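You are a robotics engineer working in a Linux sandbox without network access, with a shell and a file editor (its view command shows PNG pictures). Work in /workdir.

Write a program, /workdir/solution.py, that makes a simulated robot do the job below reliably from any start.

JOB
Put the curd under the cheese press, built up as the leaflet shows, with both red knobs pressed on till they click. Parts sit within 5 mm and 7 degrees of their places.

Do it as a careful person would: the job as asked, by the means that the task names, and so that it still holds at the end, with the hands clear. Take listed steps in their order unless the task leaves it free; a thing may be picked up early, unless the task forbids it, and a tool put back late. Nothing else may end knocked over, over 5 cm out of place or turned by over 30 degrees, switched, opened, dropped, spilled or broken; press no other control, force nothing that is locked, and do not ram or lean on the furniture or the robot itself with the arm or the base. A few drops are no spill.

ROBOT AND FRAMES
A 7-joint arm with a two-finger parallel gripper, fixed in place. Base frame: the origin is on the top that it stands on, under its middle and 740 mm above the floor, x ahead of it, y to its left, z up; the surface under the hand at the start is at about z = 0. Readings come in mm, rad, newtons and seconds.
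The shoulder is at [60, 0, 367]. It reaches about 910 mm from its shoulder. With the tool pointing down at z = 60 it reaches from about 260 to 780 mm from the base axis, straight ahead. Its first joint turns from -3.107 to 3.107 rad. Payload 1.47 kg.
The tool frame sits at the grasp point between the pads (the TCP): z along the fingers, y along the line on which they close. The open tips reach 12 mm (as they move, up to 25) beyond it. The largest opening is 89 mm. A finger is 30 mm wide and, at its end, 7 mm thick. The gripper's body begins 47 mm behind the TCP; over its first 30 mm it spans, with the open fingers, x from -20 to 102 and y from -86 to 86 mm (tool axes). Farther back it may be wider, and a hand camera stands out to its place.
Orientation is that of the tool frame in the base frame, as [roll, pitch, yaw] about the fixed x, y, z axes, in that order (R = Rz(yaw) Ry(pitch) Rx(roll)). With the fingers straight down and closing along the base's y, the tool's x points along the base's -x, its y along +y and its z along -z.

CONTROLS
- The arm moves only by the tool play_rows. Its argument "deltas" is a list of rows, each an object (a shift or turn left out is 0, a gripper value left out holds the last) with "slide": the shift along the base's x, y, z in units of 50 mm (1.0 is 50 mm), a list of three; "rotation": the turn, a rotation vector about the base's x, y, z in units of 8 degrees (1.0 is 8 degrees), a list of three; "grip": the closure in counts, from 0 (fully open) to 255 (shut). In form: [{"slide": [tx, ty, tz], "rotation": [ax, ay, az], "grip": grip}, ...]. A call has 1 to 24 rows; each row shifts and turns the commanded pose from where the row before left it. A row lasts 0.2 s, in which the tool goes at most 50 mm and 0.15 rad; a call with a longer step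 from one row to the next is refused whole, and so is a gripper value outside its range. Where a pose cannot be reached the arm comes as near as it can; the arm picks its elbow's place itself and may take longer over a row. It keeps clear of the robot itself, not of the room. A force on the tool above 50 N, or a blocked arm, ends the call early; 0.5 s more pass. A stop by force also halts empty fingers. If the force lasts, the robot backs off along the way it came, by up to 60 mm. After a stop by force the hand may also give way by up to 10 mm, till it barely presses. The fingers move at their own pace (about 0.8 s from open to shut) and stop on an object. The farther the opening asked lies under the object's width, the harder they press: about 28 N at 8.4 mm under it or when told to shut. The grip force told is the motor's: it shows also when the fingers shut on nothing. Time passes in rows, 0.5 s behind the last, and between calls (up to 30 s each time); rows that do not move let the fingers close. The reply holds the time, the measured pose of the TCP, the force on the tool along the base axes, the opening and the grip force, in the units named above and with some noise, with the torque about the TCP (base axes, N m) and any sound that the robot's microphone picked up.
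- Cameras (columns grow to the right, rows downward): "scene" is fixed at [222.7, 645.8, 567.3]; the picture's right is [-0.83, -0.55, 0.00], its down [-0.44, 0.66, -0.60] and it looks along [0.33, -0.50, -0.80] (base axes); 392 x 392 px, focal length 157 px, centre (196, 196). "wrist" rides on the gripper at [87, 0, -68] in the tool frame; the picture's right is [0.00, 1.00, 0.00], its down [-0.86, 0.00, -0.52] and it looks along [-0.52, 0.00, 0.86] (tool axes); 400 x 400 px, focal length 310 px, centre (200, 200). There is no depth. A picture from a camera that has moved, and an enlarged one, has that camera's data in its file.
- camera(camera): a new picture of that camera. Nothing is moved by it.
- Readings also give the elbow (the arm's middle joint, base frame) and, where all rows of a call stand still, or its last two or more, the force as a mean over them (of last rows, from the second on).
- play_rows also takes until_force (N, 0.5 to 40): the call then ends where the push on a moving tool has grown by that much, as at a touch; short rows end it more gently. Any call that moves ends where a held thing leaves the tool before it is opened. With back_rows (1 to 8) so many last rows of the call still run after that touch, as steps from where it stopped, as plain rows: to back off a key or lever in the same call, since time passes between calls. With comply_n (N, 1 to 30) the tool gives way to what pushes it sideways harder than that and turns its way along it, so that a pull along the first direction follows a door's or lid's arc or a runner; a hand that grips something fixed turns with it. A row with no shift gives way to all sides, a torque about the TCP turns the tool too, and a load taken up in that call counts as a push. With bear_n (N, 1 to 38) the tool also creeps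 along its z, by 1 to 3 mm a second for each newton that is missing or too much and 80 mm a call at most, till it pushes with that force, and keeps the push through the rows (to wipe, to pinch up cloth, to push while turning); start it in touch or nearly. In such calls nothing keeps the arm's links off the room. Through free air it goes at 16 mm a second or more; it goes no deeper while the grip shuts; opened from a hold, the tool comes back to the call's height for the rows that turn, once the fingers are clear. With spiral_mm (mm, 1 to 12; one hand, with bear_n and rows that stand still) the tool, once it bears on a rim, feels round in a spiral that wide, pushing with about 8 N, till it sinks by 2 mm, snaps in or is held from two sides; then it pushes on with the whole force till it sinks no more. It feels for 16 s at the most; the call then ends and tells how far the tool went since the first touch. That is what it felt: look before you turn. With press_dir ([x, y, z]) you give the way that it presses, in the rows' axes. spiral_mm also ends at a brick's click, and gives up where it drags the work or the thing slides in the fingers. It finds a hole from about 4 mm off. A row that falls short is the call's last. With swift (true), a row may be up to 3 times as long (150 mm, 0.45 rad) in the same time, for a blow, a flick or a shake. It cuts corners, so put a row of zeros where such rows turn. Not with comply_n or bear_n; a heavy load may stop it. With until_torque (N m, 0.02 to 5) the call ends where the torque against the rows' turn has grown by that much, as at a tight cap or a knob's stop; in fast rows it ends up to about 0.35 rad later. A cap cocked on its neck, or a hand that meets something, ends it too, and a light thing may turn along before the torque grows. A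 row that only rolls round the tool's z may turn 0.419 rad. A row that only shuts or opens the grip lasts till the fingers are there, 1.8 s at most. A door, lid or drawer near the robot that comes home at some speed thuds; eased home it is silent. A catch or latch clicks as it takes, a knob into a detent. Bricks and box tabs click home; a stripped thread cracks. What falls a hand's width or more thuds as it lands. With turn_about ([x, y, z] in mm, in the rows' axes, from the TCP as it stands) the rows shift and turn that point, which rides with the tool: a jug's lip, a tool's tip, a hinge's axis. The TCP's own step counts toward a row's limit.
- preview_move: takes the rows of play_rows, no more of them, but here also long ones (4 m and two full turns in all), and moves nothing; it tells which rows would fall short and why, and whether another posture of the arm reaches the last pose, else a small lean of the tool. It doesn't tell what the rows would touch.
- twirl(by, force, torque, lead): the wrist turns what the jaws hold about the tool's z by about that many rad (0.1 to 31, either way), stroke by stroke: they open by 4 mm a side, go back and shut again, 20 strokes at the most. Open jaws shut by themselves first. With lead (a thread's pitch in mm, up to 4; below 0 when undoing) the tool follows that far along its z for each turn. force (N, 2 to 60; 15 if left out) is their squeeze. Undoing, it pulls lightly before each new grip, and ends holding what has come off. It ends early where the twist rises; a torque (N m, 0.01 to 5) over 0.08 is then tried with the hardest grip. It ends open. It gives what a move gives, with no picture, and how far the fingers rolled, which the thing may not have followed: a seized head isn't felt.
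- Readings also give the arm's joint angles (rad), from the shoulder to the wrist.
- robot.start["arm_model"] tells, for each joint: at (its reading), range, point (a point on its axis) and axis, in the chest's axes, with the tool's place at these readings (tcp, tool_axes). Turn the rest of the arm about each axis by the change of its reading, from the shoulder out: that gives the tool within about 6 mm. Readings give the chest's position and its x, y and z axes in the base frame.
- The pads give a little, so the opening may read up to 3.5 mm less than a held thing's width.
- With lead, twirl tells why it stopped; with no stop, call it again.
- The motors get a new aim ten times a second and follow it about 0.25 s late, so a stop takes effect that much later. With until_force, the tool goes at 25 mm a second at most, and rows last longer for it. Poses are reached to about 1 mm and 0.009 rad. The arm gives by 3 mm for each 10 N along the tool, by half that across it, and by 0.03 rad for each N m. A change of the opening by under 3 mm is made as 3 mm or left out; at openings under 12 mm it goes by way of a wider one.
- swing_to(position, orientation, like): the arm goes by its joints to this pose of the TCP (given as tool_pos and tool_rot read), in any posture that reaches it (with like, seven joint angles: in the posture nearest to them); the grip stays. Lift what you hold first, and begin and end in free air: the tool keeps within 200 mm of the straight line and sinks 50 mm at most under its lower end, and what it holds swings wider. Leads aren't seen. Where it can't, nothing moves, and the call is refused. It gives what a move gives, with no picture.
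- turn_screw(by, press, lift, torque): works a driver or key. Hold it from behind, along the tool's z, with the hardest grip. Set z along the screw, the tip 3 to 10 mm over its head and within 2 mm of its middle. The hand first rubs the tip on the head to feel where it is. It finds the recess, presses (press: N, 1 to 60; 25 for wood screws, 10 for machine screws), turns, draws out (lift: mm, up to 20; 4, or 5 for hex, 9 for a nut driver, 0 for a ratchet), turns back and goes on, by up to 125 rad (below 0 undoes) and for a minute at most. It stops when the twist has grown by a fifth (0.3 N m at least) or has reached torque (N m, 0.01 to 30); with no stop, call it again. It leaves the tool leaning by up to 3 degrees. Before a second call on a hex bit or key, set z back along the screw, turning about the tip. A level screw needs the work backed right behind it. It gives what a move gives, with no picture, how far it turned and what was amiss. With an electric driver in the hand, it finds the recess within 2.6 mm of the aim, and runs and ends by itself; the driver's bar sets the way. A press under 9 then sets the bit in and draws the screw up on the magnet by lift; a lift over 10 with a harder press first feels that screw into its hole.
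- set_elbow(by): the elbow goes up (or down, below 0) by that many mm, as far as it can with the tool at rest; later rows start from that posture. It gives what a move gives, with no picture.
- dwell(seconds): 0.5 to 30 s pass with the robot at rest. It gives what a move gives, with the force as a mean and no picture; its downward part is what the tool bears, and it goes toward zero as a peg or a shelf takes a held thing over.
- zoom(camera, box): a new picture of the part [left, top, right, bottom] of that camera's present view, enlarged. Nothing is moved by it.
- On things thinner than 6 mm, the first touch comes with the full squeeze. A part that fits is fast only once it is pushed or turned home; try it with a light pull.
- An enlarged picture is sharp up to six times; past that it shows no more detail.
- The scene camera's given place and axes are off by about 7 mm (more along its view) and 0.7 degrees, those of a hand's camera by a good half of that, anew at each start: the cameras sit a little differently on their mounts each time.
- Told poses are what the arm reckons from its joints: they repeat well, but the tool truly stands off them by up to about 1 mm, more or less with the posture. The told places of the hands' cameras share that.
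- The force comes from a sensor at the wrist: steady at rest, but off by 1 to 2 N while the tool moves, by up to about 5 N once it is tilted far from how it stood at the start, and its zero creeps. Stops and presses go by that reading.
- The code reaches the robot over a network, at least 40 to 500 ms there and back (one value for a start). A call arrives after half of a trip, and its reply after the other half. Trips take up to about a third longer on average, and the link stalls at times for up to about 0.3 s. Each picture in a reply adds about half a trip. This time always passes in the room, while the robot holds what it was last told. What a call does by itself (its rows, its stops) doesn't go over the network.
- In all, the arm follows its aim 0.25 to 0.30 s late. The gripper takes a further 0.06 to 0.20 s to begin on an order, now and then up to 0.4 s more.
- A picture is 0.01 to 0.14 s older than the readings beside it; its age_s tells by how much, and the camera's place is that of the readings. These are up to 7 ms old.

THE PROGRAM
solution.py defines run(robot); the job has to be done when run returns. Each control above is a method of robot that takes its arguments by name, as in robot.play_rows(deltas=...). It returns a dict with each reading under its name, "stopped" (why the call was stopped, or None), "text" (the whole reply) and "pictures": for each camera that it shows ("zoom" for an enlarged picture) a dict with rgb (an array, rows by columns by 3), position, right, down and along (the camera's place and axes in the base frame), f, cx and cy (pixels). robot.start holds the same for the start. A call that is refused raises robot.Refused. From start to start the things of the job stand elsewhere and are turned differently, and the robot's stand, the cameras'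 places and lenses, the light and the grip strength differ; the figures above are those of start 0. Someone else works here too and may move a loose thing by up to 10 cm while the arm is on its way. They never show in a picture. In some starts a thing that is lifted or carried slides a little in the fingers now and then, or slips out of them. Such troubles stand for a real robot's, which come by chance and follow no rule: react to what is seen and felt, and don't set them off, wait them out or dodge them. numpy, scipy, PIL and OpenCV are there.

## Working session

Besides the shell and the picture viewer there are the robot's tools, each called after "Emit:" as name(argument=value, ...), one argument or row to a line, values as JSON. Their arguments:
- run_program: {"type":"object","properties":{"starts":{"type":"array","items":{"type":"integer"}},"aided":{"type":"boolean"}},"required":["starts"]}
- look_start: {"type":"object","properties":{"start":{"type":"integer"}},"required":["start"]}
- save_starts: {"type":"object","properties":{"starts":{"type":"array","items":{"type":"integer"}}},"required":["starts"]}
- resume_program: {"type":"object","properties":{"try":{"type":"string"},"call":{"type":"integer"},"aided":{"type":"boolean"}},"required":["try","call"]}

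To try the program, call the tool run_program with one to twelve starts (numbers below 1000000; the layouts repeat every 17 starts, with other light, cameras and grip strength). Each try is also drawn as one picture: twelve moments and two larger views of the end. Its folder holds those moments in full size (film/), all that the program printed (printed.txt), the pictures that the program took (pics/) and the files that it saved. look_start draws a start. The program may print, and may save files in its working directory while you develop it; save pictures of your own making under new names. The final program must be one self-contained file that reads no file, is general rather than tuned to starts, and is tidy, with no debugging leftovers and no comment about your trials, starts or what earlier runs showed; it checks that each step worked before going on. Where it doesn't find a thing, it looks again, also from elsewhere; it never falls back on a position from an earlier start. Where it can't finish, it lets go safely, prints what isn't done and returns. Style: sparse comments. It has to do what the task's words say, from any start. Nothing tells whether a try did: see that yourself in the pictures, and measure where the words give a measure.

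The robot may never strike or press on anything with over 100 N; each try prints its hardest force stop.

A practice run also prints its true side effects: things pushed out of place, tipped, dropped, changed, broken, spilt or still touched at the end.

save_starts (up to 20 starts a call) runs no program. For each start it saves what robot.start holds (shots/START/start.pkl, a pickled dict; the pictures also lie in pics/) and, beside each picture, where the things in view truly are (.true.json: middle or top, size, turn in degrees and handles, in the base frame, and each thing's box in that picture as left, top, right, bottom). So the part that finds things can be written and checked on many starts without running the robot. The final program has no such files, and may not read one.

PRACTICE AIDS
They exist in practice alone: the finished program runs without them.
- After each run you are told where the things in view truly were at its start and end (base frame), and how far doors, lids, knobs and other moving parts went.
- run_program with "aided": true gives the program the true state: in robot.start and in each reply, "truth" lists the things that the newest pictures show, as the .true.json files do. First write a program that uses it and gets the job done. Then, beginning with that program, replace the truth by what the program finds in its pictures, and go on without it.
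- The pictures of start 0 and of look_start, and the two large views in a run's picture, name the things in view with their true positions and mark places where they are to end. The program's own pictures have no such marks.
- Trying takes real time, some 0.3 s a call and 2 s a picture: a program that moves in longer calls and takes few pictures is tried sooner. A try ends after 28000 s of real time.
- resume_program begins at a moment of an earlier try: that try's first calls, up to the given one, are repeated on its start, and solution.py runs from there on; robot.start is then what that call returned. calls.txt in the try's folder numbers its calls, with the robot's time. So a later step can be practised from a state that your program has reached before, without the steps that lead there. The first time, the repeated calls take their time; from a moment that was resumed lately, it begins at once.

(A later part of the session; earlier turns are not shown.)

Emit:
run_program(
  starts=[51,56,60,61,63,67],
  aided=true,
)

```text
start 51: the program ran to its end; ended at 2504 s after 1158 calls; force stops 0; side effects: none; picture: runs/023_start51/film.png
truly, at the start (base frame, mm): cheese press base middle [378.0, 384.0, 42.0], turned 90.0 degrees; guide rod middle [312.0, 180.0, 143.0], turned 90.0 degrees; guide rod middle [315.0, 590.0, 143.0], turned 90.0 degrees; whey dish middle [270.0, 74.0, 23.0], turned 80.0 degrees; draining rack middle [574.0, 68.0, 27.0], turned -1.0 degrees; curd hoop middle [409.0, 93.0, 52.0], turned 3.0 degrees; press follower middle [523.0, 292.0, 44.0], turned -105.0 degrees; pressing bar middle [421.0, 719.0, 62.0], turned 180.0 degrees; large iron weight middle [492.0, 628.0, 25.0], turned 90.0 degrees; medium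 iron weight middle [492.0, 543.0, 23.0], turned 90.0 degrees; small iron weight middle [301.0, 645.0, 22.0], turned 142.0 degrees; top tie bar middle [569.0, 533.0, 31.0], turned 90.0 degrees; rod end knob middle [328.0, 540.0, 24.0], turned 178.0 degrees; rod end knob middle [515.0, 427.0, 24.0], turned 159.0 degrees; cheese press leaflet middle [132.0, 395.0, 133.0], turned 89.0 degrees; dairy board middle [438.0, 384.0, 17.0], turned 90.0 degrees
truly, at the end (base frame, mm): cheese press base middle [379.0, 384.0, 42.0], turned 90.0 degrees; guide rod middle [255.0, 191.0, 19.0], turned -69.0 degrees; guide rod middle [315.0, 590.0, 143.0], turned 90.0 degrees; whey dish middle [379.0, 384.0, 69.0], turned -153.0 degrees; draining rack middle [379.0, 385.0, 76.0], turned 89.0 degrees; curd hoop middle [380.0, 384.0, 115.0], turned 39.0 degrees; press follower middle [380.0, 384.0, 152.0], turned -87.0 degrees; pressing bar middle [421.0, 719.0, 62.0], turned 180.0 degrees; large iron weight middle [492.0, 628.0, 25.0], turned 90.0 degrees; medium iron weight middle [492.0, 543.0, 23.0], turned 90.0 degrees; small iron weight middle [301.0, 645.0, 22.0], turned 142.0 degrees; top tie bar middle [569.0, 533.0, 31.0], turned 90.0 degrees; rod end knob middle [328.0, 540.0, 24.0], turned 178.0 degrees; rod end knob middle [515.0, 427.0, 24.0], turned 159.0 degrees; cheese press leaflet middle [132.0, 395.0, 133.0], turned 89.0 degrees; dairy board middle [438.0, 384.0, 17.0], turned 90.0 degrees
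FAILED at 4 SystemError('gave up seeking') ['1:the fingers met someth', '4:there is no way to tak', '4:there is no way to tak', '4:it was not found', '4:there is no way to tak', '4:there is no way to tak', '4:it was not found']
off 0 1 1 1 clicks 0
drops [1, 4]

start 56: the program ran to its end; ended at 959 s after 621 calls; force stops 0; side effects: none; picture: runs/023_start56/film.png
truly, at the start (base frame, mm): cheese press base middle [402.0, 379.0, 42.0], turned 90.0 degrees; guide rod middle [336.0, 174.0, 143.0], turned 90.0 degrees; guide rod middle [338.0, 584.0, 143.0], turned 90.0 degrees; whey dish middle [420.0, 59.0, 24.0], turned 170.0 degrees; draining rack middle [603.0, 42.0, 27.0], turned 107.0 degrees; curd hoop middle [481.0, 183.0, 52.0], turned 90.0 degrees; press follower middle [600.0, 285.0, 44.0], turned -106.0 degrees; pressing bar middle [444.0, 713.0, 62.0], turned 180.0 degrees; large iron weight middle [515.0, 623.0, 25.0], turned 90.0 degrees; medium iron weight middle [515.0, 538.0, 23.0], turned 90.0 degrees; small iron weight middle [537.0, 475.0, 22.0], turned -84.0 degrees; top tie bar middle [593.0, 528.0, 31.0], turned 90.0 degrees; rod end knob middle [399.0, 529.0, 24.0], turned 77.0 degrees; rod end knob middle [525.0, 398.0, 24.0], turned 159.0 degrees; cheese press leaflet middle [131.0, 431.0, 133.0], turned 104.0 degrees; dairy board middle [462.0, 378.0, 17.0], turned 90.0 degrees
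truly, at the end (base frame, mm): cheese press base middle [402.0, 379.0, 42.0], turned 90.0 degrees; guide rod middle [402.0, 284.0, 164.0], turned 97.0 degrees; guide rod middle [403.0, 473.0, 164.0], turned 127.0 degrees; whey dish middle [402.0, 379.0, 69.0], turned -165.0 degrees; draining rack middle [402.0, 380.0, 76.0], turned -90.0 degrees; curd hoop middle [401.0, 379.0, 114.0], turned 71.0 degrees; press follower middle [402.0, 380.0, 151.0], turned -137.0 degrees; pressing bar middle [403.0, 378.0, 219.0], turned -90.0 degrees; large iron weight middle [403.0, 378.0, 208.0], turned -5.0 degrees; medium iron weight middle [403.0, 378.0, 228.0], turned 28.0 degrees; small iron weight middle [537.0, 475.0, 22.0], turned -84.0 degrees; top tie bar middle [593.0, 528.0, 31.0], turned 90.0 degrees; rod end knob middle [562.0, 155.0, 24.0], turned 6.0 degrees; rod end knob middle [525.0, 398.0, 24.0], turned 159.0 degrees; dairy board middle [462.0, 378.0, 17.0], turned 90.0 degrees; cheese press leaflet middle [131.0, 431.0, 133.0], turned 104.0 degrees
FAILED at 8 ValueError('need at least one array to concatenate') ['2:there is no way to tak', '3:the fingers missed it']
off 0 1 1 1 1 1 1 1 clicks 0
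drops [2, 5, 8]

start 60: the program ran to its end; ended at 900 s after 606 calls; force stops 0; side effects: press small was dropped, not set down; press bar was dropped, not set down; press follower was dropped, not set down; press dish was dropped, not set down; picture: runs/023_start60/film.png
truly, at the start (base frame, mm): cheese press base middle [349.0, 292.0, 42.0], turned 89.0 degrees; guide rod middle [281.0, 88.0, 143.0], turned 89.0 degrees; guide rod middle [287.0, 498.0, 143.0], turned 89.0 degrees; whey dish middle [270.0, -84.0, 24.0], turned -79.0 degrees; draining rack middle [470.0, -68.0, 27.0], turned 68.0 degrees; curd hoop middle [483.0, 80.0, 52.0], turned 2.0 degrees; press follower middle [540.0, 200.0, 44.0], turned 1.0 degrees; pressing bar middle [393.0, 626.0, 62.0], turned 179.0 degrees; large iron weight middle [464.0, 535.0, 25.0], turned 89.0 degrees; medium iron weight middle [463.0, 450.0, 23.0], turned 89.0 degrees; small iron weight middle [493.0, 337.0, 22.0], turned 87.0 degrees; top tie bar middle [541.0, 439.0, 31.0], turned 89.0 degrees; rod end knob middle [344.0, 469.0, 24.0], turned -89.0 degrees; rod end knob middle [392.0, 680.0, 24.0], turned 55.0 degrees; dairy board middle [409.0, 291.0, 17.0], turned 89.0 degrees
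truly, at the end (base frame, mm): cheese press base middle [349.0, 292.0, 42.0], turned 89.0 degrees; guide rod middle [348.0, 197.0, 164.0], turned 102.0 degrees; guide rod middle [350.0, 387.0, 164.0], turned 77.0 degrees; whey dish middle [351.0, 293.0, 69.0], turned -26.0 degrees; draining rack middle [351.0, 293.0, 76.0], turned 89.0 degrees; curd hoop middle [350.0, 292.0, 114.0], turned 36.0 degrees; press follower middle [351.0, 292.0, 151.0], turned -11.0 degrees; pressing bar middle [350.0, 292.0, 219.0], turned 89.0 degrees; large iron weight middle [349.0, 292.0, 208.0], turned 82.0 degrees; medium iron weight middle [350.0, 293.0, 228.0], turned 87.0 degrees; small iron weight middle [350.0, 293.0, 245.0], turned 27.0 degrees; top tie bar middle [349.0, 292.0, 274.0], turned 89.0 degrees; rod end knob middle [348.0, 197.0, 291.0], turned 142.0 degrees; rod end knob middle [350.0, 387.0, 291.0], turned -100.0 degrees; cheese press leaflet middle [94.0, 363.0, 133.0], turned 96.0 degrees; dairy board middle [409.0, 291.0, 17.0], turned 89.0 degrees
done 13 []
off 2 2 1 2 1 1 1 0 1 1 1 1 1 clicks 2
drops [0, 3, 6, 9, 12]

start 61: the program ran to its end; ended at 972 s after 676 calls; force stops 0; side effects: press dish was dropped, not set down; press small was dropped, not set down; press bar was dropped, not set down; picture: runs/023_start61/film.png
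truly, at the start (base frame, mm): cheese press base middle [350.0, -369.0, 42.0], turned 88.0 degrees; guide rod middle [278.0, -572.0, 143.0], turned 88.0 degrees; guide rod middle [292.0, -162.0, 143.0], turned 88.0 degrees; whey dish middle [327.0, -745.0, 24.0], turned 44.0 degrees; draining rack middle [552.0, -600.0, 27.0], turned -1.0 degrees; curd hoop middle [382.0, -579.0, 52.0], turned 80.0 degrees; press follower middle [534.0, -403.0, 44.0], turned -42.0 degrees; pressing bar middle [401.0, -35.0, 62.0], turned 178.0 degrees; large iron weight middle [470.0, -128.0, 25.0], turned 88.0 degrees; medium iron weight middle [479.0, -265.0, 23.0], turned -157.0 degrees; small iron weight middle [557.0, -63.0, 22.0], turned 8.0 degrees; top tie bar middle [545.0, -225.0, 31.0], turned 88.0 degrees; rod end knob middle [471.0, 41.0, 13.0], turned 179.0 degrees; rod end knob middle [410.0, -107.0, 24.0], turned -153.0 degrees; cheese press leaflet middle [64.0, -369.0, 133.0], turned 92.0 degrees; dairy board middle [410.0, -371.0, 17.0], turned 88.0 degrees
truly, at the end (base frame, mm): cheese press base middle [350.0, -369.0, 42.0], turned 88.0 degrees; guide rod middle [347.0, -464.0, 164.0], turned 99.0 degrees; guide rod middle [353.0, -274.0, 164.0], turned 80.0 degrees; whey dish middle [351.0, -367.0, 69.0], turned -45.0 degrees; draining rack middle [351.0, -368.0, 76.0], turned 88.0 degrees; curd hoop middle [351.0, -370.0, 114.0], turned 46.0 degrees; press follower middle [352.0, -370.0, 151.0], turned 20.0 degrees; pressing bar middle [351.0, -370.0, 219.0], turned 88.0 degrees; large iron weight middle [350.0, -370.0, 208.0], turned 39.0 degrees; medium iron weight middle [352.0, -369.0, 228.0], turned 169.0 degrees; small iron weight middle [352.0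, -370.0, 245.0], turned -95.0 degrees; top tie bar middle [351.0, -368.0, 274.0], turned 88.0 degrees; rod end knob middle [353.0, -274.0, 291.0], turned -32.0 degrees; rod end knob middle [347.0, -464.0, 291.0], turned 167.0 degrees; dairy board middle [410.0, -371.0, 17.0], turned 88.0 degrees; cheese press leaflet middle [64.0, -369.0, 133.0], turned 92.0 degrees
done 13 []
off 2 1 2 2 1 1 1 1 2 2 2 1 1 clicks 2
drops [0, 3, 6, 9, 12]

start 63: the simulator could not run this start; take another

start 67: the program ran to its end; ended at 2091 s after 847 calls; force stops 0; side effects: press rod0 is still touched; picture: runs/023_start67/film.png
truly, at the start (base frame, mm): cheese press base middle [440.0, 14.0, 42.0], turned 47.0 degrees; guide rod middle [252.0, -90.0, 143.0], turned 47.0 degrees; guide rod middle [534.0, 208.0, 143.0], turned 47.0 degrees; whey dish middle [186.0, -144.0, 24.0], turned 55.0 degrees; draining rack middle [265.0, -284.0, 27.0], turned -144.0 degrees; curd hoop middle [354.0, -163.0, 52.0], turned -42.0 degrees; press follower middle [475.0, -207.0, 44.0], turned -24.0 degrees; pressing bar middle [700.0, 230.0, 62.0], turned 137.0 degrees; large iron weight middle [698.0, 126.0, 25.0], turned 162.0 degrees; medium iron weight middle [540.0, -134.0, 23.0], turned 176.0 degrees; small iron weight middle [616.0, 167.0, 22.0], turned 101.0 degrees; top tie bar middle [681.0, -7.0, 31.0], turned 47.0 degrees; rod end knob middle [590.0, 221.0, 24.0], turned 27.0 degrees; cheese press leaflet middle [347.0, 284.0, 133.0], turned 37.0 degrees; dairy board middle [484.0, -27.0, 17.0], turned 47.0 degrees
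truly, at the end (base frame, mm): cheese press base middle [440.0, 14.0, 42.0], turned 47.0 degrees; guide rod middle [149.0, -78.0, 101.0], turned 28.0 degrees; guide rod middle [534.0, 208.0, 143.0], turned 47.0 degrees; whey dish middle [440.0, 14.0, 69.0], turned 90.0 degrees; draining rack middle [442.0, 15.0, 76.0], turned 47.0 degrees; curd hoop middle [442.0, 15.0, 115.0], turned -11.0 degrees; press follower middle [442.0, 14.0, 152.0], turned 5.0 degrees; pressing bar middle [700.0, 230.0, 62.0], turned 137.0 degrees; large iron weight middle [698.0, 126.0, 25.0], turned 162.0 degrees; medium iron weight middle [541.0, -134.0, 23.0], turned 176.0 degrees; top tie bar middle [681.0, -7.0, 31.0], turned 47.0 degrees; rod end knob middle [304.0, -76.0, 24.0], turned -20.0 degrees; cheese press leaflet middle [347.0, 284.0, 133.0], turned 37.0 degrees; dairy board middle [484.0, -27.0, 17.0], turned 47.0 degrees
FAILED at 4 SystemError('gave up seeking') ['2:stopped in row 6: the ', '4:there is no way to tak', '4:it was not found', '4:it was not found']
off 0 2 2 2 clicks 0
drops [1, 4]
```

```bash
cd /workdir/runs; grep -h DROP 023*/log.txt | cut -c1-190; grep -A30 Traceback 023_start56/log.txt | grep -v '\^\^' | tail -16; grep -A22 "DROP curd" 023_start56/log.txt | grep -v steer | cut -c1-170
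```

```text
 207.3 DROP draining rack f0.34 from [-230.0, -134.0, 117.0] to [([-230.0, -134.0, 27.0], 0)]
 360.8 DROP first guide rod f0.70 from [-117.0, 11.0, 212.0] to [([-111.0, 5.0, 188.0], 0), ([206.0, 66.0, 143.0], 0)]
 188.9 DROP curd hoop f0.55 from [-122.0, -61.0, 151.0] to [([-202.0, -127.0, 59.0], 90)]
 776.0 DROP second guide rod f0.29 from [204.0, 64.0, 212.0] to [([-95.0, -1.0, 164.0], 0), ([205.0, 66.0, 143.0], 0)]
 956.2 DROP medium weight f0.83 from [-0.0, 0.0, 331.0] to [([-1.0, -1.0, 228.0], 0)]
 118.7 DROP whey dish f0.49 from [-242.0, -22.0, 167.0] to [([-248.0, -34.0, 24.0], 0)]
 269.7 DROP follower f0.44 from [-84.0, -186.0, 207.0] to [([-92.0, -192.0, 44.0], 0)]
 421.8 DROP pressing bar f0.48 from [237.0, -46.0, 335.0] to [([229.0, -30.0, 66.0], 10)]
 593.6 DROP small weight f0.70 from [27.0, -69.0, 289.0] to [([60.0, -99.0, 22.0], 0)]
 789.5 DROP second knob f0.46 from [337.0, -38.0, 306.0] to [([-94.0, 0.0, 291.0], 0), ([340.0, -37.0, 24.0], 0)]
 125.2 DROP whey dish f0.64 from [-84.0, 6.0, 326.0] to [([-105.0, 6.0, 69.0], 0)]
 315.2 DROP follower f0.07 from [-27.0, -185.0, 98.0] to [([-27.0, -184.0, 44.0], 0)]
 463.6 DROP pressing bar f0.18 from [336.0, -40.0, 238.0] to [([336.0, -40.0, 62.0], 0)]
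 618.7 DROP small weight f0.55 from [200.0, -162.0, 291.0] to [([142.0, -10.0, 22.0], 0)]
 883.8 DROP second knob f0.95 from [96.0, 0.0, 329.0] to [([96.0, 1.0, 292.0], 0), ([-95.0, 0.0, 291.0], 0)]
 126.4 DROP whey dish f1.00 from [-1.0, 1.0, 103.0] to [([-2.0, 1.0, 69.0], 0)]
 236.5 DROP follower f0.52 from [-15.0, -147.0, 207.0] to [([-13.0, -144.0, 44.0], 0)]
 486.7 DROP pressing bar f0.45 from [221.0, -40.0, 316.0] to [([274.0, -68.0, 44.0], 90)]
 190.3 DROP draining rack f0.18 from [-337.0, -77.0, 152.0] to [([-337.0, -78.0, 27.0], 0)]
 432.5 DROP first guide rod f0.41 from [-201.0, 60.0, 212.0] to [([-273.0, 143.0, 101.0], 59), ([205.0, 65.0, 143.0], 0)]
    self.recover()
  File "solution.py", line 1697, in recover
    self.seek(part)
  File "solution.py", line 1821, in seek
    return _seek(s,p)
  File "solution.py", line 1785, in g
    r=f(self,*a,**k)
  File "solution.py", line 1785, in g
    r=f(self,*a,**k)
  File "solution.py", line 1409, in seek
    if likeness(found, views, others) > LIKELY + 0.1 and self.verify(part, found.pose, True):
  File "solution.py", line 793, in likeness
    hits = np.concatenate([tinted(thing.shape, v, spots)[v.shows(spots, others)] for v in views])
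ValueError: need at least one array to concatenate

 958.2 off 0 1 1 1 1 1 1 1
 188.9 DROP curd hoop f0.55 from [-122.0, -61.0, 151.0] to [([-202.0, -127.0, 59.0], 90)]
 188.9   TROUBLE #118 left the tool ['insert', 'carry', 'go', 'check']
 188.9   SEEK curd hoop
 202.7   confirm True pic10 like 0.58 err[-119.   200.6   17.4] tilt 2.6/90
 202.7   found curd hoop [409.  376.6  76.4]
 202.7 PICK curd hoop #129
 212.5   confirm False pic11 like 0.12 err[-119.   200.6   17.4] tilt 2.6/90
 212.5   SEEK curd hoop
 230.2   confirm False pic12 like 0.16 err[-125.9  202.5   55.8] tilt 0.0/90
 244.7   confirm False pic13 like 0.24 err[-125.2  199.9   37.6] tilt 0.0/90
 264.4   confirm False pic14 like 0.22 err[-125.2  199.9   37.6] tilt 0.0/90
 286.4   confirm False pic15 like 0.10 err[-288.5  118.9  -13.9] tilt 93.5/90
 309.9   confirm False pic16 like 0.27 err[-125.2  202.4   37.3] tilt 0.0/90
 333.2   confirm False pic17 like 0.27 err[-125.2  202.4   37.3] tilt 0.0/90
 354.1   confirm False pic18 like 0.30 err[-161.3  205.1   45. ] tilt 89.4/90
 396.4   confirm True pic19 like 0.74 err[-123.9  201.     5.3] tilt 175.4/90
 396.4   found curd hoop [404.1 377.   64.3]
 396.4   TROUBLE #250 there is no way to take it ['g', 'pick', 'approach', 'plan']
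 396.4   SEEK curd hoop
 451.1   confirm False pic20 like 0.13 err[-120.1  216.8   37.2] tilt 0.0/90
 492.5   confirm True pic21 like 0.86 err[-0.2  0.2 -0.7] tilt 90.1/90
 492.5   found curd hoop [527.8 176.2  58.3]
 492.5 PICK curd hoop #298
```

```bash
cd /workdir/runs; for s in 51 67; do grep -A22 "DROP first guide" 023_start$s/log.txt | grep -v steer | cut -c1-170; echo; done; grep -B3 -A3 "row 6: the" 023_start67/log.txt | cut -c1-200 | head; grep -B6 -A3 "met some" 023_start51/log.txt | cut -c1-200
```

```text
 360.8 DROP first guide rod f0.70 from [-117.0, 11.0, 212.0] to [([-111.0, 5.0, 188.0], 0), ([206.0, 66.0, 143.0], 0)]
 360.8   TROUBLE #237 left the tool ['insert', 'carry', 'go', 'check']
 364.5   held False pic25 like 0.04 err[-28.5 -36.9   9.1] tilt 1.8/23 d [0. 0. 0.] [0. 0. 0.] guides
 365.9    # 244 play_rows stopped in row 14: touch  F [-0.2, 0.1, 0.1] w 15.7
 372.2   set aside at [-210.7   72.8   16.2] 3
 372.2 PICK first guide rod #246
 389.1   confirm False pic27 like 0.02 err[ 54.1 -13.8 124.6] tilt 2.5/96
 389.1   SEEK first guide rod
 407.3   confirm False pic29 like 0.09 err[100.2 136.9 168.5] tilt 0.0/96
 450.6   confirm False pic31 like 0.22 err[ -2.1  -1.3 -11.2] tilt 93.3/96
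 492.9   confirm False pic33 like 0.19 err[50.9 15.4  2.8] tilt 88.8/96
 526.8   confirm False pic35 like 0.07 err[-100.7    0.7  109.5] tilt 0.0/96
 569.1   confirm False pic37 like 0.02 err[ 36.9 152.7   2.9] tilt 82.9/96
 611.2   confirm False pic39 like 0.24 err[ -1.9  -1.4 -11.3] tilt 93.3/96
 654.0   confirm False pic41 like 0.05 err[ 113.6 -199.7   44.7] tilt 0.0/0
 700.7   confirm False pic43 like 0.09 err[ 292.8  -35.9 -135.2] tilt 86.8/0
 744.6   confirm False pic45 like 0.05 err[-137.8 -189.4  -11.6] tilt 83.5/96
 802.9   confirm False pic47 like 0.03 err[ 128.4 -219.3   44.5] tilt 0.0/0
 846.5   confirm False pic49 like 0.00 err[ -27.3 -176.  -122.9] tilt 101.4/0
 889.6   confirm False pic51 like 0.00 err[ -27.1 -167.9 -122.9] tilt 100.3/0
 941.9   confirm False pic53 like 0.06 err[ 48.7  24.6 123.5] tilt 0.0/96
 985.6   confirm False pic55 like 0.08 err[ -27.2 -161.8 -125.8] tilt 94.5/0
1028.1   confirm True pic57 like 0.06 err[ 31.3 128.1  -9.2] tilt 90.5/96

 432.5 DROP first guide rod f0.41 from [-201.0, 60.0, 212.0] to [([-273.0, 143.0, 101.0], 59), ([205.0, 65.0, 143.0], 0)]
 432.5   TROUBLE #221 left the tool ['insert', 'carry', 'go', 'check']
 432.5   SEEK first guide rod
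 459.7   confirm False pic25 like 0.06 err[-53.1  14.7  27.5] tilt 0.0/59
 526.9   confirm False pic27 like 0.26 err[ 31.4 111.3 -93.3] tilt 90.3/59
 572.9   confirm False pic29 like 0.15 err[ 48.3 127.1 -93.3] tilt 89.1/59
 632.7   confirm False pic31 like 0.06 err[-13.8   0.4  27.5] tilt 0.0/59
 695.0   confirm False pic33 like 0.10 err[202.5 135.2 -79.4] tilt 82.8/59
 759.1   confirm False pic35 like 0.13 err[177.7 108.1 -79.7] tilt 80.9/59
 830.4   confirm False pic37 like 0.11 err[ -53.1 -212.    44.8] tilt 0.0/0
 886.0   confirm False pic39 like 0.10 err[ 132.2    6.1 -124.3] tilt 89.3/0
 941.8   confirm True pic41 like 0.65 err[ 170.4   39.6 -119.7] tilt 87.7/0
 941.8   found first guide rod [704.4 247.6  23.3]
 941.8 PICK first guide rod #413
 941.8   TROUBLE #413 there is no way to take it ['g', 'pick', 'approach', 'plan']
 941.8   SEEK first guide rod
1073.9   confirm False pic43 like 0.03 err[ -61.8 -251.8   44.7] tilt 0.0/0
1129.8   confirm False pic45 like 0.00 err[-151.2 -120.4 -122.3] tilt 100.4/0
1179.0   confirm False pic47 like 0.00 err[-110.7  -78.1 -122.7] tilt 98.3/0
1300.2   confirm False pic49 like 0.23 err[-147.7 -116.  -122.2] tilt 96.9/0
1349.4   confirm False pic51 like 0.30 err[-126.4  -93.8 -122.2] tilt 94.9/0
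1439.5   confirm False pic53 like 0.06 err[-21.9   3.1  27.8] tilt 0.0/59
1492.8   confirm False pic55 like 0.15 err[ 279.9 -252.   -93.2] tilt 82.3/59

 275.2   confirm True pic11 like 0.75 err[ 0.5 -0.3  0.1] tilt 0.0/0
 281.6   steer 2 [-0.3  0.1  0.3] rot [-0.1 -0.  -0.1]
 288.4   picked #143 direct=True cost 5 pitch -7 aside 1 width 6.5 force [-0.5  0.1 -3.3]
 288.4    # 144 play_rows stopped in row 6: the held thing left the tool  F [-0.6, 0.5, -0.2] w 0.0
 290.6   TROUBLE #144 stopped in row 6: the held thing left the tool; the commanded pose is now the measured one ['insert', 'carry', 'go', 'check']
 290.6   SEEK curd hoop
 310.0   confirm True pic12 like 0.76 err[0.2 0.2 0.1] tilt 0.0/0
 310.0   found curd hoop [ 354.2 -162.8   52.1]
 147.1   inserted [0.4 0.8 1. ] [ 0.1  0.1 -0.4]
 149.9   offset 1.6 pic4 like 0.63 err[0.4 0.7 1. ] tilt 1.0/0 off [ 1.2 -0.4  1. ]
 149.9 PICK draining rack #88
 156.3   confirm True pic5 like 0.78 err[-0.  -0.7 -0.3] tilt 0.0/0
 159.0   steer 1 [-0.1  0.6 -0. ] rot [ 0.  -0.2 -0.1]
 159.0    # 96 play_rows stopped in row 8: touch  F [0.0, 0.0, 0.8] w 16.8
 162.6   TROUBLE #97 the fingers met something ['fit_part', 'g', 'g', 'pick']
 162.6 PICK draining rack #97
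 165.6   confirm False pic6 like 0.04 err[ 52.  -32.7  -0.3] tilt 0.0/0
 165.6   SEEK draining rack
```

```bash
cd /workdir/dev; ls; cat build.sh; wc -l a_geo.py b_kit.py c_arm.py d_vis.py e_find.py f_plan.py g_bench.py h_job.py; cat a_geo.py b_kit.py
```

```text
a.txt
a_geo.py
armfit.py
b.txt
b_kit.py
build.sh
c_arm.py
d_vis.py
e_find.py
ed.py
f_plan.py
g_bench.py
h_job.py
kin0.py
layouts.pkl
lg.sh
lib.py
lib_core.py
mkstate.py
p1.py
p_collect.py
probe_head.py
rp.py
rp2.py
st.py
state_lit.py
t10.py
t7.py
t7b.py
t8.py
t8b.py
t9.py
t_board.py
t_cal.py
t_cal2.py
t_col.py
t_conf.py
t_dims.py
t_dish.py
t_find.py
t_h.py
t_h2.py
t_h3.py
t_h4.py
t_held.py
t_held2.py
t_k2.py
t_knob.py
t_leaf.py
t_miss.py
t_plan.py
t_plan2.py
t_prof.py
t_prof2.py
t_rod.py
t_rod2.py
t_rodtint.py
t_why.py
truth.py
truthworld.py
viz.py
z_dev.py
z_drop.py
z_press.py
z_probe.py
z_probe2.py
z_trace.py
#!/bin/bash
cd /workdir
cat dev/a_geo.py dev/b_kit.py dev/c_arm.py dev/d_vis.py $(ls dev/e_*.py dev/f_*.py dev/g_*.py dev/h_*.py 2>/dev/null) > dev/lib_core.py
cat dev/lib_core.py dev/truthworld.py > dev/lib.py
if [ -n "$1" ]; then cat dev/lib.py "$@" > solution.py; else cat dev/lib_core.py > solution.py; fi
  226 a_geo.py
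   74 b_kit.py
  298 c_arm.py
  182 d_vis.py
  149 e_find.py
  250 f_plan.py
  235 g_bench.py
  325 h_job.py
 1739 total
"""Builds the cheese press as its leaflet shows. Lengths are in mm, angles in rad, forces in N."""
import itertools

import cv2
import numpy as np
from scipy.spatial.transform import Rotation

UP = np.array([0.0, 0.0, 1.0])
EYE = np.eye(3)
SHOULDER = np.array([60.0, 0.0, 367.0])


class Trouble(Exception):
    """A step did not work out."""


# ---------------------------------------------------------------- geometry

def vec(*values):
    return np.array(values, float)


def unit(v):
    return v / np.maximum(np.linalg.norm(v, axis=-1, keepdims=True), 1e-9)


def wrap(angle):
    return (angle + np.pi) % (2 * np.pi) - np.pi


def turn(rotvec):
    return Rotation.from_rotvec(rotvec).as_matrix()


def turn_between(start, end):
    return Rotation.from_matrix(end @ start.T).as_rotvec()


def spin(angle):
    return turn(np.multiply.outer(angle, UP))


def leaning_to(axis):
    """The shortest rotation that takes the vertical to this axis."""
    hinge = np.cross(UP, axis)
    sine = np.linalg.norm(hinge)
    return turn((hinge / sine if sine > 1e-9 else EYE[0]) * np.arctan2(sine, axis[2]))


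def hand_turn(yaw, pitch=0.0):
    """Fingers down with the camera towards yaw; a positive pitch raises the camera's side."""
    return spin(yaw) @ turn(np.multiply.outer(pitch, -EYE[1])) @ np.diag([1.0, -1.0, -1.0])


def circle(r, z, count=10):
    angles = np.arange(count) * 2 * np.pi / count
    return np.c_[r * np.cos(angles), r * np.sin(angles), np.full(count, z)]


def bearing(point):
    return np.arctan2(point[..., 1] - SHOULDER[1], point[..., 0] - SHOULDER[0])


def radius(point):
    return np.hypot(point[..., 0] - SHOULDER[0], point[..., 1] - SHOULDER[1])


class Pose:
    def __init__(self, p=(0, 0, 0), R=EYE):
        self.p, self.R = np.array(p, float), np.array(R, float)

    def __matmul__(self, other):
        return Pose(self.at(other.p), self.R @ other.R)

    def at(self, local):
        return np.asarray(local, float) @ self.R.T + self.p

    def local(self, point):
        return (point - self.p) @ self.R

    def inverse(self):
        return Pose(-self.p @ self.R, self.R.T)

    def shifted(self, by):
        return Pose(self.p + by, self.R)

    def raised(self, by):
        return self.shifted(UP * by)

    @property
    def axis(self):
        return self.R[:, 2]

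    @property
    def tilt(self):
        return np.arccos(np.clip(self.R[2, 2], -1, 1))

    @property
    def yaw(self):
        return np.arctan2(self.R[1, 0], self.R[0, 0])


class Box:
    def __init__(self, low, high, R=EYE):
        self.R = R
        self.middle, self.half = (vec(*low) + high) / 2, (vec(*high) - low) / 2

    def distance(self, points):
        q = np.abs(points @ self.R - self.middle) - self.half
        return np.linalg.norm(np.maximum(q, 0), axis=-1) + np.minimum(q.max(-1), 0)

    def blocks(self, starts, rays):
        o, d = starts @ self.R - self.middle, rays @ self.R + 1e-9
        a, b = (-self.half + 0.2 - o) / d, (self.half - 0.2 - o) / d
        return np.minimum(np.maximum(a, b).min(1), 1) > np.maximum(np.minimum(a, b).max(1), 0)

    def skin(self, step=14):
        axes = [np.linspace(-h, h, int(2 * h / step) + 2) for h in self.half]
        grid = np.array(list(itertools.product(*axes)))
        return (grid[(np.abs(grid) > self.half - 0.01).sum(1) >= 2] + self.middle) @ self.R.T

    def edges(self):
        corners = np.array(list(itertools.product((-1, 1), repeat=3)))
        return [tuple(self.R @ (self.middle + self.half * c) for c in (a, b))
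                for a, b in itertools.combinations(corners, 2) if (a != b).sum() == 1]


class Tube:
    def __init__(self, outer, z0, z1, inner=0.0, x=0.0, y=0.0):
        self.outer, self.inner = outer, inner
        self.middle, self.half = vec(x, y, (z0 + z1) / 2), (z1 - z0) / 2

    def distance(self, points):
        o = points - self.middle
        r = np.hypot(o[..., 0], o[..., 1])
        across = np.maximum(r - self.outer, self.inner - r) if self.inner else r - self.outer
        along = np.abs(o[..., 2]) - self.half
        return np.hypot(np.maximum(across, 0), np.maximum(along, 0)) + np.minimum(np.maximum(across, along), 0)

    def blocks(self, starts, rays):
        o, d = starts - self.middle, rays + 1e-9
        t0, t1 = (-self.half + 0.2 - o[:, 2]) / d[:, 2], (self.half - 0.2 - o[:, 2]) / d[:, 2]
        a, b, c = (d[:, :2] ** 2).sum(1), (o[:, :2] * d[:, :2]).sum(1), (o[:, :2] ** 2).sum(1)

        def chord(r):
            root = np.sqrt(np.maximum(b * b - a * (c - r * r), 0))
            return (-b - root) / a, (-b + root) / a

        near, far = chord(self.outer - 0.2)
        near, far = np.maximum(np.maximum(np.minimum(t0, t1), 0), near), np.minimum(np.minimum(np.maximum(t0, t1), 1), far)
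        if not self.inner:
            return far > near
        enters, leaves = chord(self.inner + 0.2)
        return (far > near) & ((near < enters) | (far > leaves))

    def skin(self, step=14):
        a = np.linspace(0, 2 * np.pi, int(2 * np.pi * self.outer / step) + 5)[1:]
        levels = np.linspace(-self.half, self.half, int(self.half / step) + 2)
        return np.array([(self.outer * np.cos(t), self.outer * np.sin(t), z) for t in a for z in levels]) + self.middle


class Shape:
    """Solids for clearance and hiding; rings (r, z, x, y), walls (r, z0, z1, x, y) and lines that show as edges.

    The tint (log red and log blue against green, and their tolerances) is expected at the spots.
    Its edge points in one picture count as no more measurements than the trust."""

    def __init__(self, solids, rings=(), walls=(), lines=(), round_=True, step=4.0, tint=None, spots=None, trust=30):
        self.solids, self.round, self.step, self.tint, self.spots = solids, round_, step, tint, spots
        self.trust = trust
        self.walls = [tuple(w) + (0, 0) * (len(w) == 3) for w in walls]
        self.skin = np.vstack([s.skin() for s in solids])
        self.height = self.skin[:, 2].max()
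        self.width = np.hypot(self.skin[:, 0], self.skin[:, 1]).max()
        self.middle = UP * self.height / 2
        self.reach = np.linalg.norm(self.skin - self.middle, axis=1).max()
        self.ends = self.skin[np.r_[self.skin.argmin(0), self.skin.argmax(0)]]
        points, tangents = [], []
        for ring in rings:
            r, z, x, y = tuple(ring) + (0, 0) * (len(ring) == 2)
            a = np.linspace(0, 2 * np.pi, max(20, int(2 * np.pi * r / step)), endpoint=False)
            points.append(np.c_[x + r * np.cos(a), y + r * np.sin(a), z + 0 * a])
            tangents.append(np.c_[-np.sin(a), np.cos(a), 0 * a])
        for a, b in lines:
            a, b = vec(*a), vec(*b)
            count = max(2, int(np.linalg.norm(b - a) / step))
            points.append(a + np.outer((np.arange(count) + 0.5) / count, b - a))
            tangents.append(np.tile(unit(b - a), (count, 1)))
        self.points, self.tangents = np.vstack(points), np.vstack(tangents)

    def outline(self, eye):
        """Edge points and their directions for an eye at this place in the shape's frame."""
        points, tangents = [self.points], [self.tangents]
        for r, z0, z1, x, y in self.walls:
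            gap = np.hypot(eye[0] - x, eye[1] - y)
            if gap > r + 1:
                count = max(2, int((z1 - z0) / self.step))
                z = z0 + (np.arange(count) + 0.5) / count * (z1 - z0)
                for side in (-1, 1):
                    a = np.arctan2(eye[1] - y, eye[0] - x) + side * np.arccos(r / gap)
                    points.append(np.c_[x + r * np.cos(a) + 0 * z, y + r * np.sin(a) + 0 * z, z])
                    tangents.append(np.tile(UP, (count, 1)))
        return np.vstack(points), np.vstack(tangents)


class Thing:
    def __init__(self, name, shape, pose=None):
        self.name, self.shape, self.pose = name, shape, pose

    @property
    def middle(self):
        return self.pose.at(self.shape.middle)

    def moved_to(self, pose):
        return Thing(self.name, self.shape, pose)

    def distance(self, points):
        local = self.pose.local(points)
        return np.min([s.distance(local) for s in self.shape.solids], axis=0)

    def hides(self, points, eye):
        local = self.pose.local(points)
        rays = self.pose.local(eye) - local
        return np.any([s.blocks(local, rays) for s in self.shape.solids], axis=0)


# ---------------------------------------------------------------- the kit

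BOARD_TOP, BASE_HEIGHT, ROD_SPAN = 14.0, 45.0, 95.0
GREY, BROWN, WOOD = (0.09, -0.14, 0.11, 0.13), (0.32, -0.28, 0.18, 0.19), (0.25, -0.41, 0.18, 0.18)


def weight_shape(r, height):
    rings = [(r, 0), (r, height), (7.25, 0), (5.75, 1.5), (5.75, height - 1.5), (7.25, height)]
    return Shape([Tube(r, 0, height, 7.25), Tube(8, 1.5, height - 1.5, 5.75)], rings, [(r, 0, height)], step=3,
                 tint=GREY, spots=circle(r / 2 + 4, height - 1))


def bar_shape(length, width, height, hole, tint, solids=(), rings=(), walls=()):
    slab = Box((-length / 2, -width / 2, 0), (length / 2, width / 2, height))
    holes = [(hole, z, x, 0) for x in (-ROD_SPAN, ROD_SPAN) for z in (0, height)]
    spots = np.array([(x, y * width, height - 1) for x in (-70, -45, -20, 20, 45, 70) for y in (-0.25, 0.25)])
    return Shape([slab, *solids], holes + list(rings), walls, slab.edges(), round_=False, tint=tint, spots=spots)


def rack_shape():
    slats = [Box((-half, y - 2.5, 0), (half, y + 2.5, 14)) for y, half in ((-30, 35), (0, 47), (30, 35))]
    lines = [(a, b) for s in slats for a, b in s.edges() if a[2] == b[2] > 0 and a[1] == b[1]]
    return Shape([Tube(51.5, 0, 24.5, 47), Tube(51.5, 24, 26, 48.5), *slats],
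                 [(51.5, 0), (51.5, 26), (48.5, 26), (47, 24.5), (47, 0)], [(51.5, 0, 26)], lines, round_=False,
                 tint=(-0.3, -0.38, 0.25, 0.25), spots=circle(49.3, 24, 14))


def board_shape():
    slab = Box((-390, -220, 0), (390, 100, BOARD_TOP))
    return Shape([slab], lines=[(a, b) for a, b in slab.edges() if a[2] == b[2] > 0], round_=False, step=12)


def holders_shape():
    sockets = [Tube(13, 0, 34, 9, x, 65) for x in (-205, 205)]
    rests = [Box((x - 5, -212, 0), (x + 5, -168, 30)) for x in (90, 210)]
    rests += [Box((303, y - 5, 0), (367, y + 5, 30)) for y in (-100, 20)]
    return Shape(sockets + rests, [(13, 34, x, 65) for x in (-205, 205)], round_=False)


def leaflet_shape():
    sheet = Box((-210, -3.5, 5), (210, 3.5, 302), turn(vec(-0.524, 0, 0)))
    spots = np.array([(x, -4, z) for x in np.linspace(-195, 195, 8) for z in (20, 100, 180)]) @ sheet.R.T
    return Shape([sheet, Box((-170, 85, 0), (170, 195, 130)), Box((-210, 0, 0), (210, 195, 4))],
                 lines=[(a, b) for a, b in sheet.edges() if (a @ sheet.R)[1] < 0 and (b @ sheet.R)[1] < 0],
                 round_=False, step=10, tint=(0.08, -0.16, 0.12, 0.14), spots=spots)


def stand_shape():
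    plate = Box((-145, -130, 76), (142, 225, 102))
    return Shape([plate, Tube(115, 0, 80), Tube(66, 100, 367, 0, 60, 0), Tube(45, 100, 1000, 0, -105, 175)],
                 lines=plate.edges(), round_=False, step=50)


PEGS = [(x, y) for x in (-43.5, 43.5) for y in (-43.5, 43.5)]
BOARD, HOLDERS, LEAFLET, RACK, STAND = board_shape(), holders_shape(), leaflet_shape(), rack_shape(), stand_shape()
BASE = bar_shape(240, 150, BASE_HEIGHT, 8.5, WOOD, [Tube(4, 45, 55, 0, x, y) for x, y in PEGS],
                 [(r, z, x, y) for x, y in PEGS for r, z in ((4, 45), (2, 55))])
DISH = Shape([Tube(55.6, 1, 19, 53.4), Tube(55, 18, 20, 54), Tube(54, 0, 4)],
             [(55, 1), (55.6, 19.3), (53.3, 19.6)], [(55.8, 3, 19)], tint=GREY, spots=circle(38, 4), trust=6)
HOOP = Shape([Tube(45, 0, 73.5, 40.75), Tube(45, 73, 75, 42.25), Tube(45, 0, 45)],
             [(45, 0), (45, 75), (42.25, 75), (40.75, 73.5), (40.75, 45)], [(45, 0, 75)],
             tint=(0.08, -0.22, 0.12, 0.22), spots=circle(30, 50))
FOLLOWER = Shape([Tube(39.5, 0, 12), Tube(18, 12, 58), Tube(17, 57, 59)],
                 [(39.5, 1), (39.5, 12), (18, 12), (18, 58), (17, 59)], [(39.5, 1, 12), (18, 12, 58)],
                 tint=BROWN, spots=np.vstack([circle(31, 11), circle(10, 57, 4)]))
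ROD = Shape([Tube(8, 0, 230), Tube(5, 230, 255.5), Tube(3.5, 255, 257)],
            [(8, 1.5), (8, 230), (6.5, 231.5), (5, 255.5), (3.5, 257)], [(8, 2, 230), (5, 232, 255)], step=3)
PRESS_BAR = bar_shape(236, 48, 16, 8.75, WOOD, [Tube(5, 16, 74.5), Tube(3, 74, 76)], [(5, 74.5), (3, 76)], [(5, 16, 74)])
TIE_BAR = bar_shape(220, 28, 14, 5.6, BROWN)
LARGE, MEDIUM, SMALL = weight_shape(29, 22), weight_shape(24, 18), weight_shape(19, 16)
KNOB = Shape([Tube(13, 0, 16), Tube(11, 15, 18), Tube(9, 17, 20)], [(13, 0), (13, 16), (9, 20), (7, 0)],
             [(13, 0, 16)], step=2, tint=(0.9, -0.22, 0.5, 0.25), spots=circle(8, 10, 6))
```

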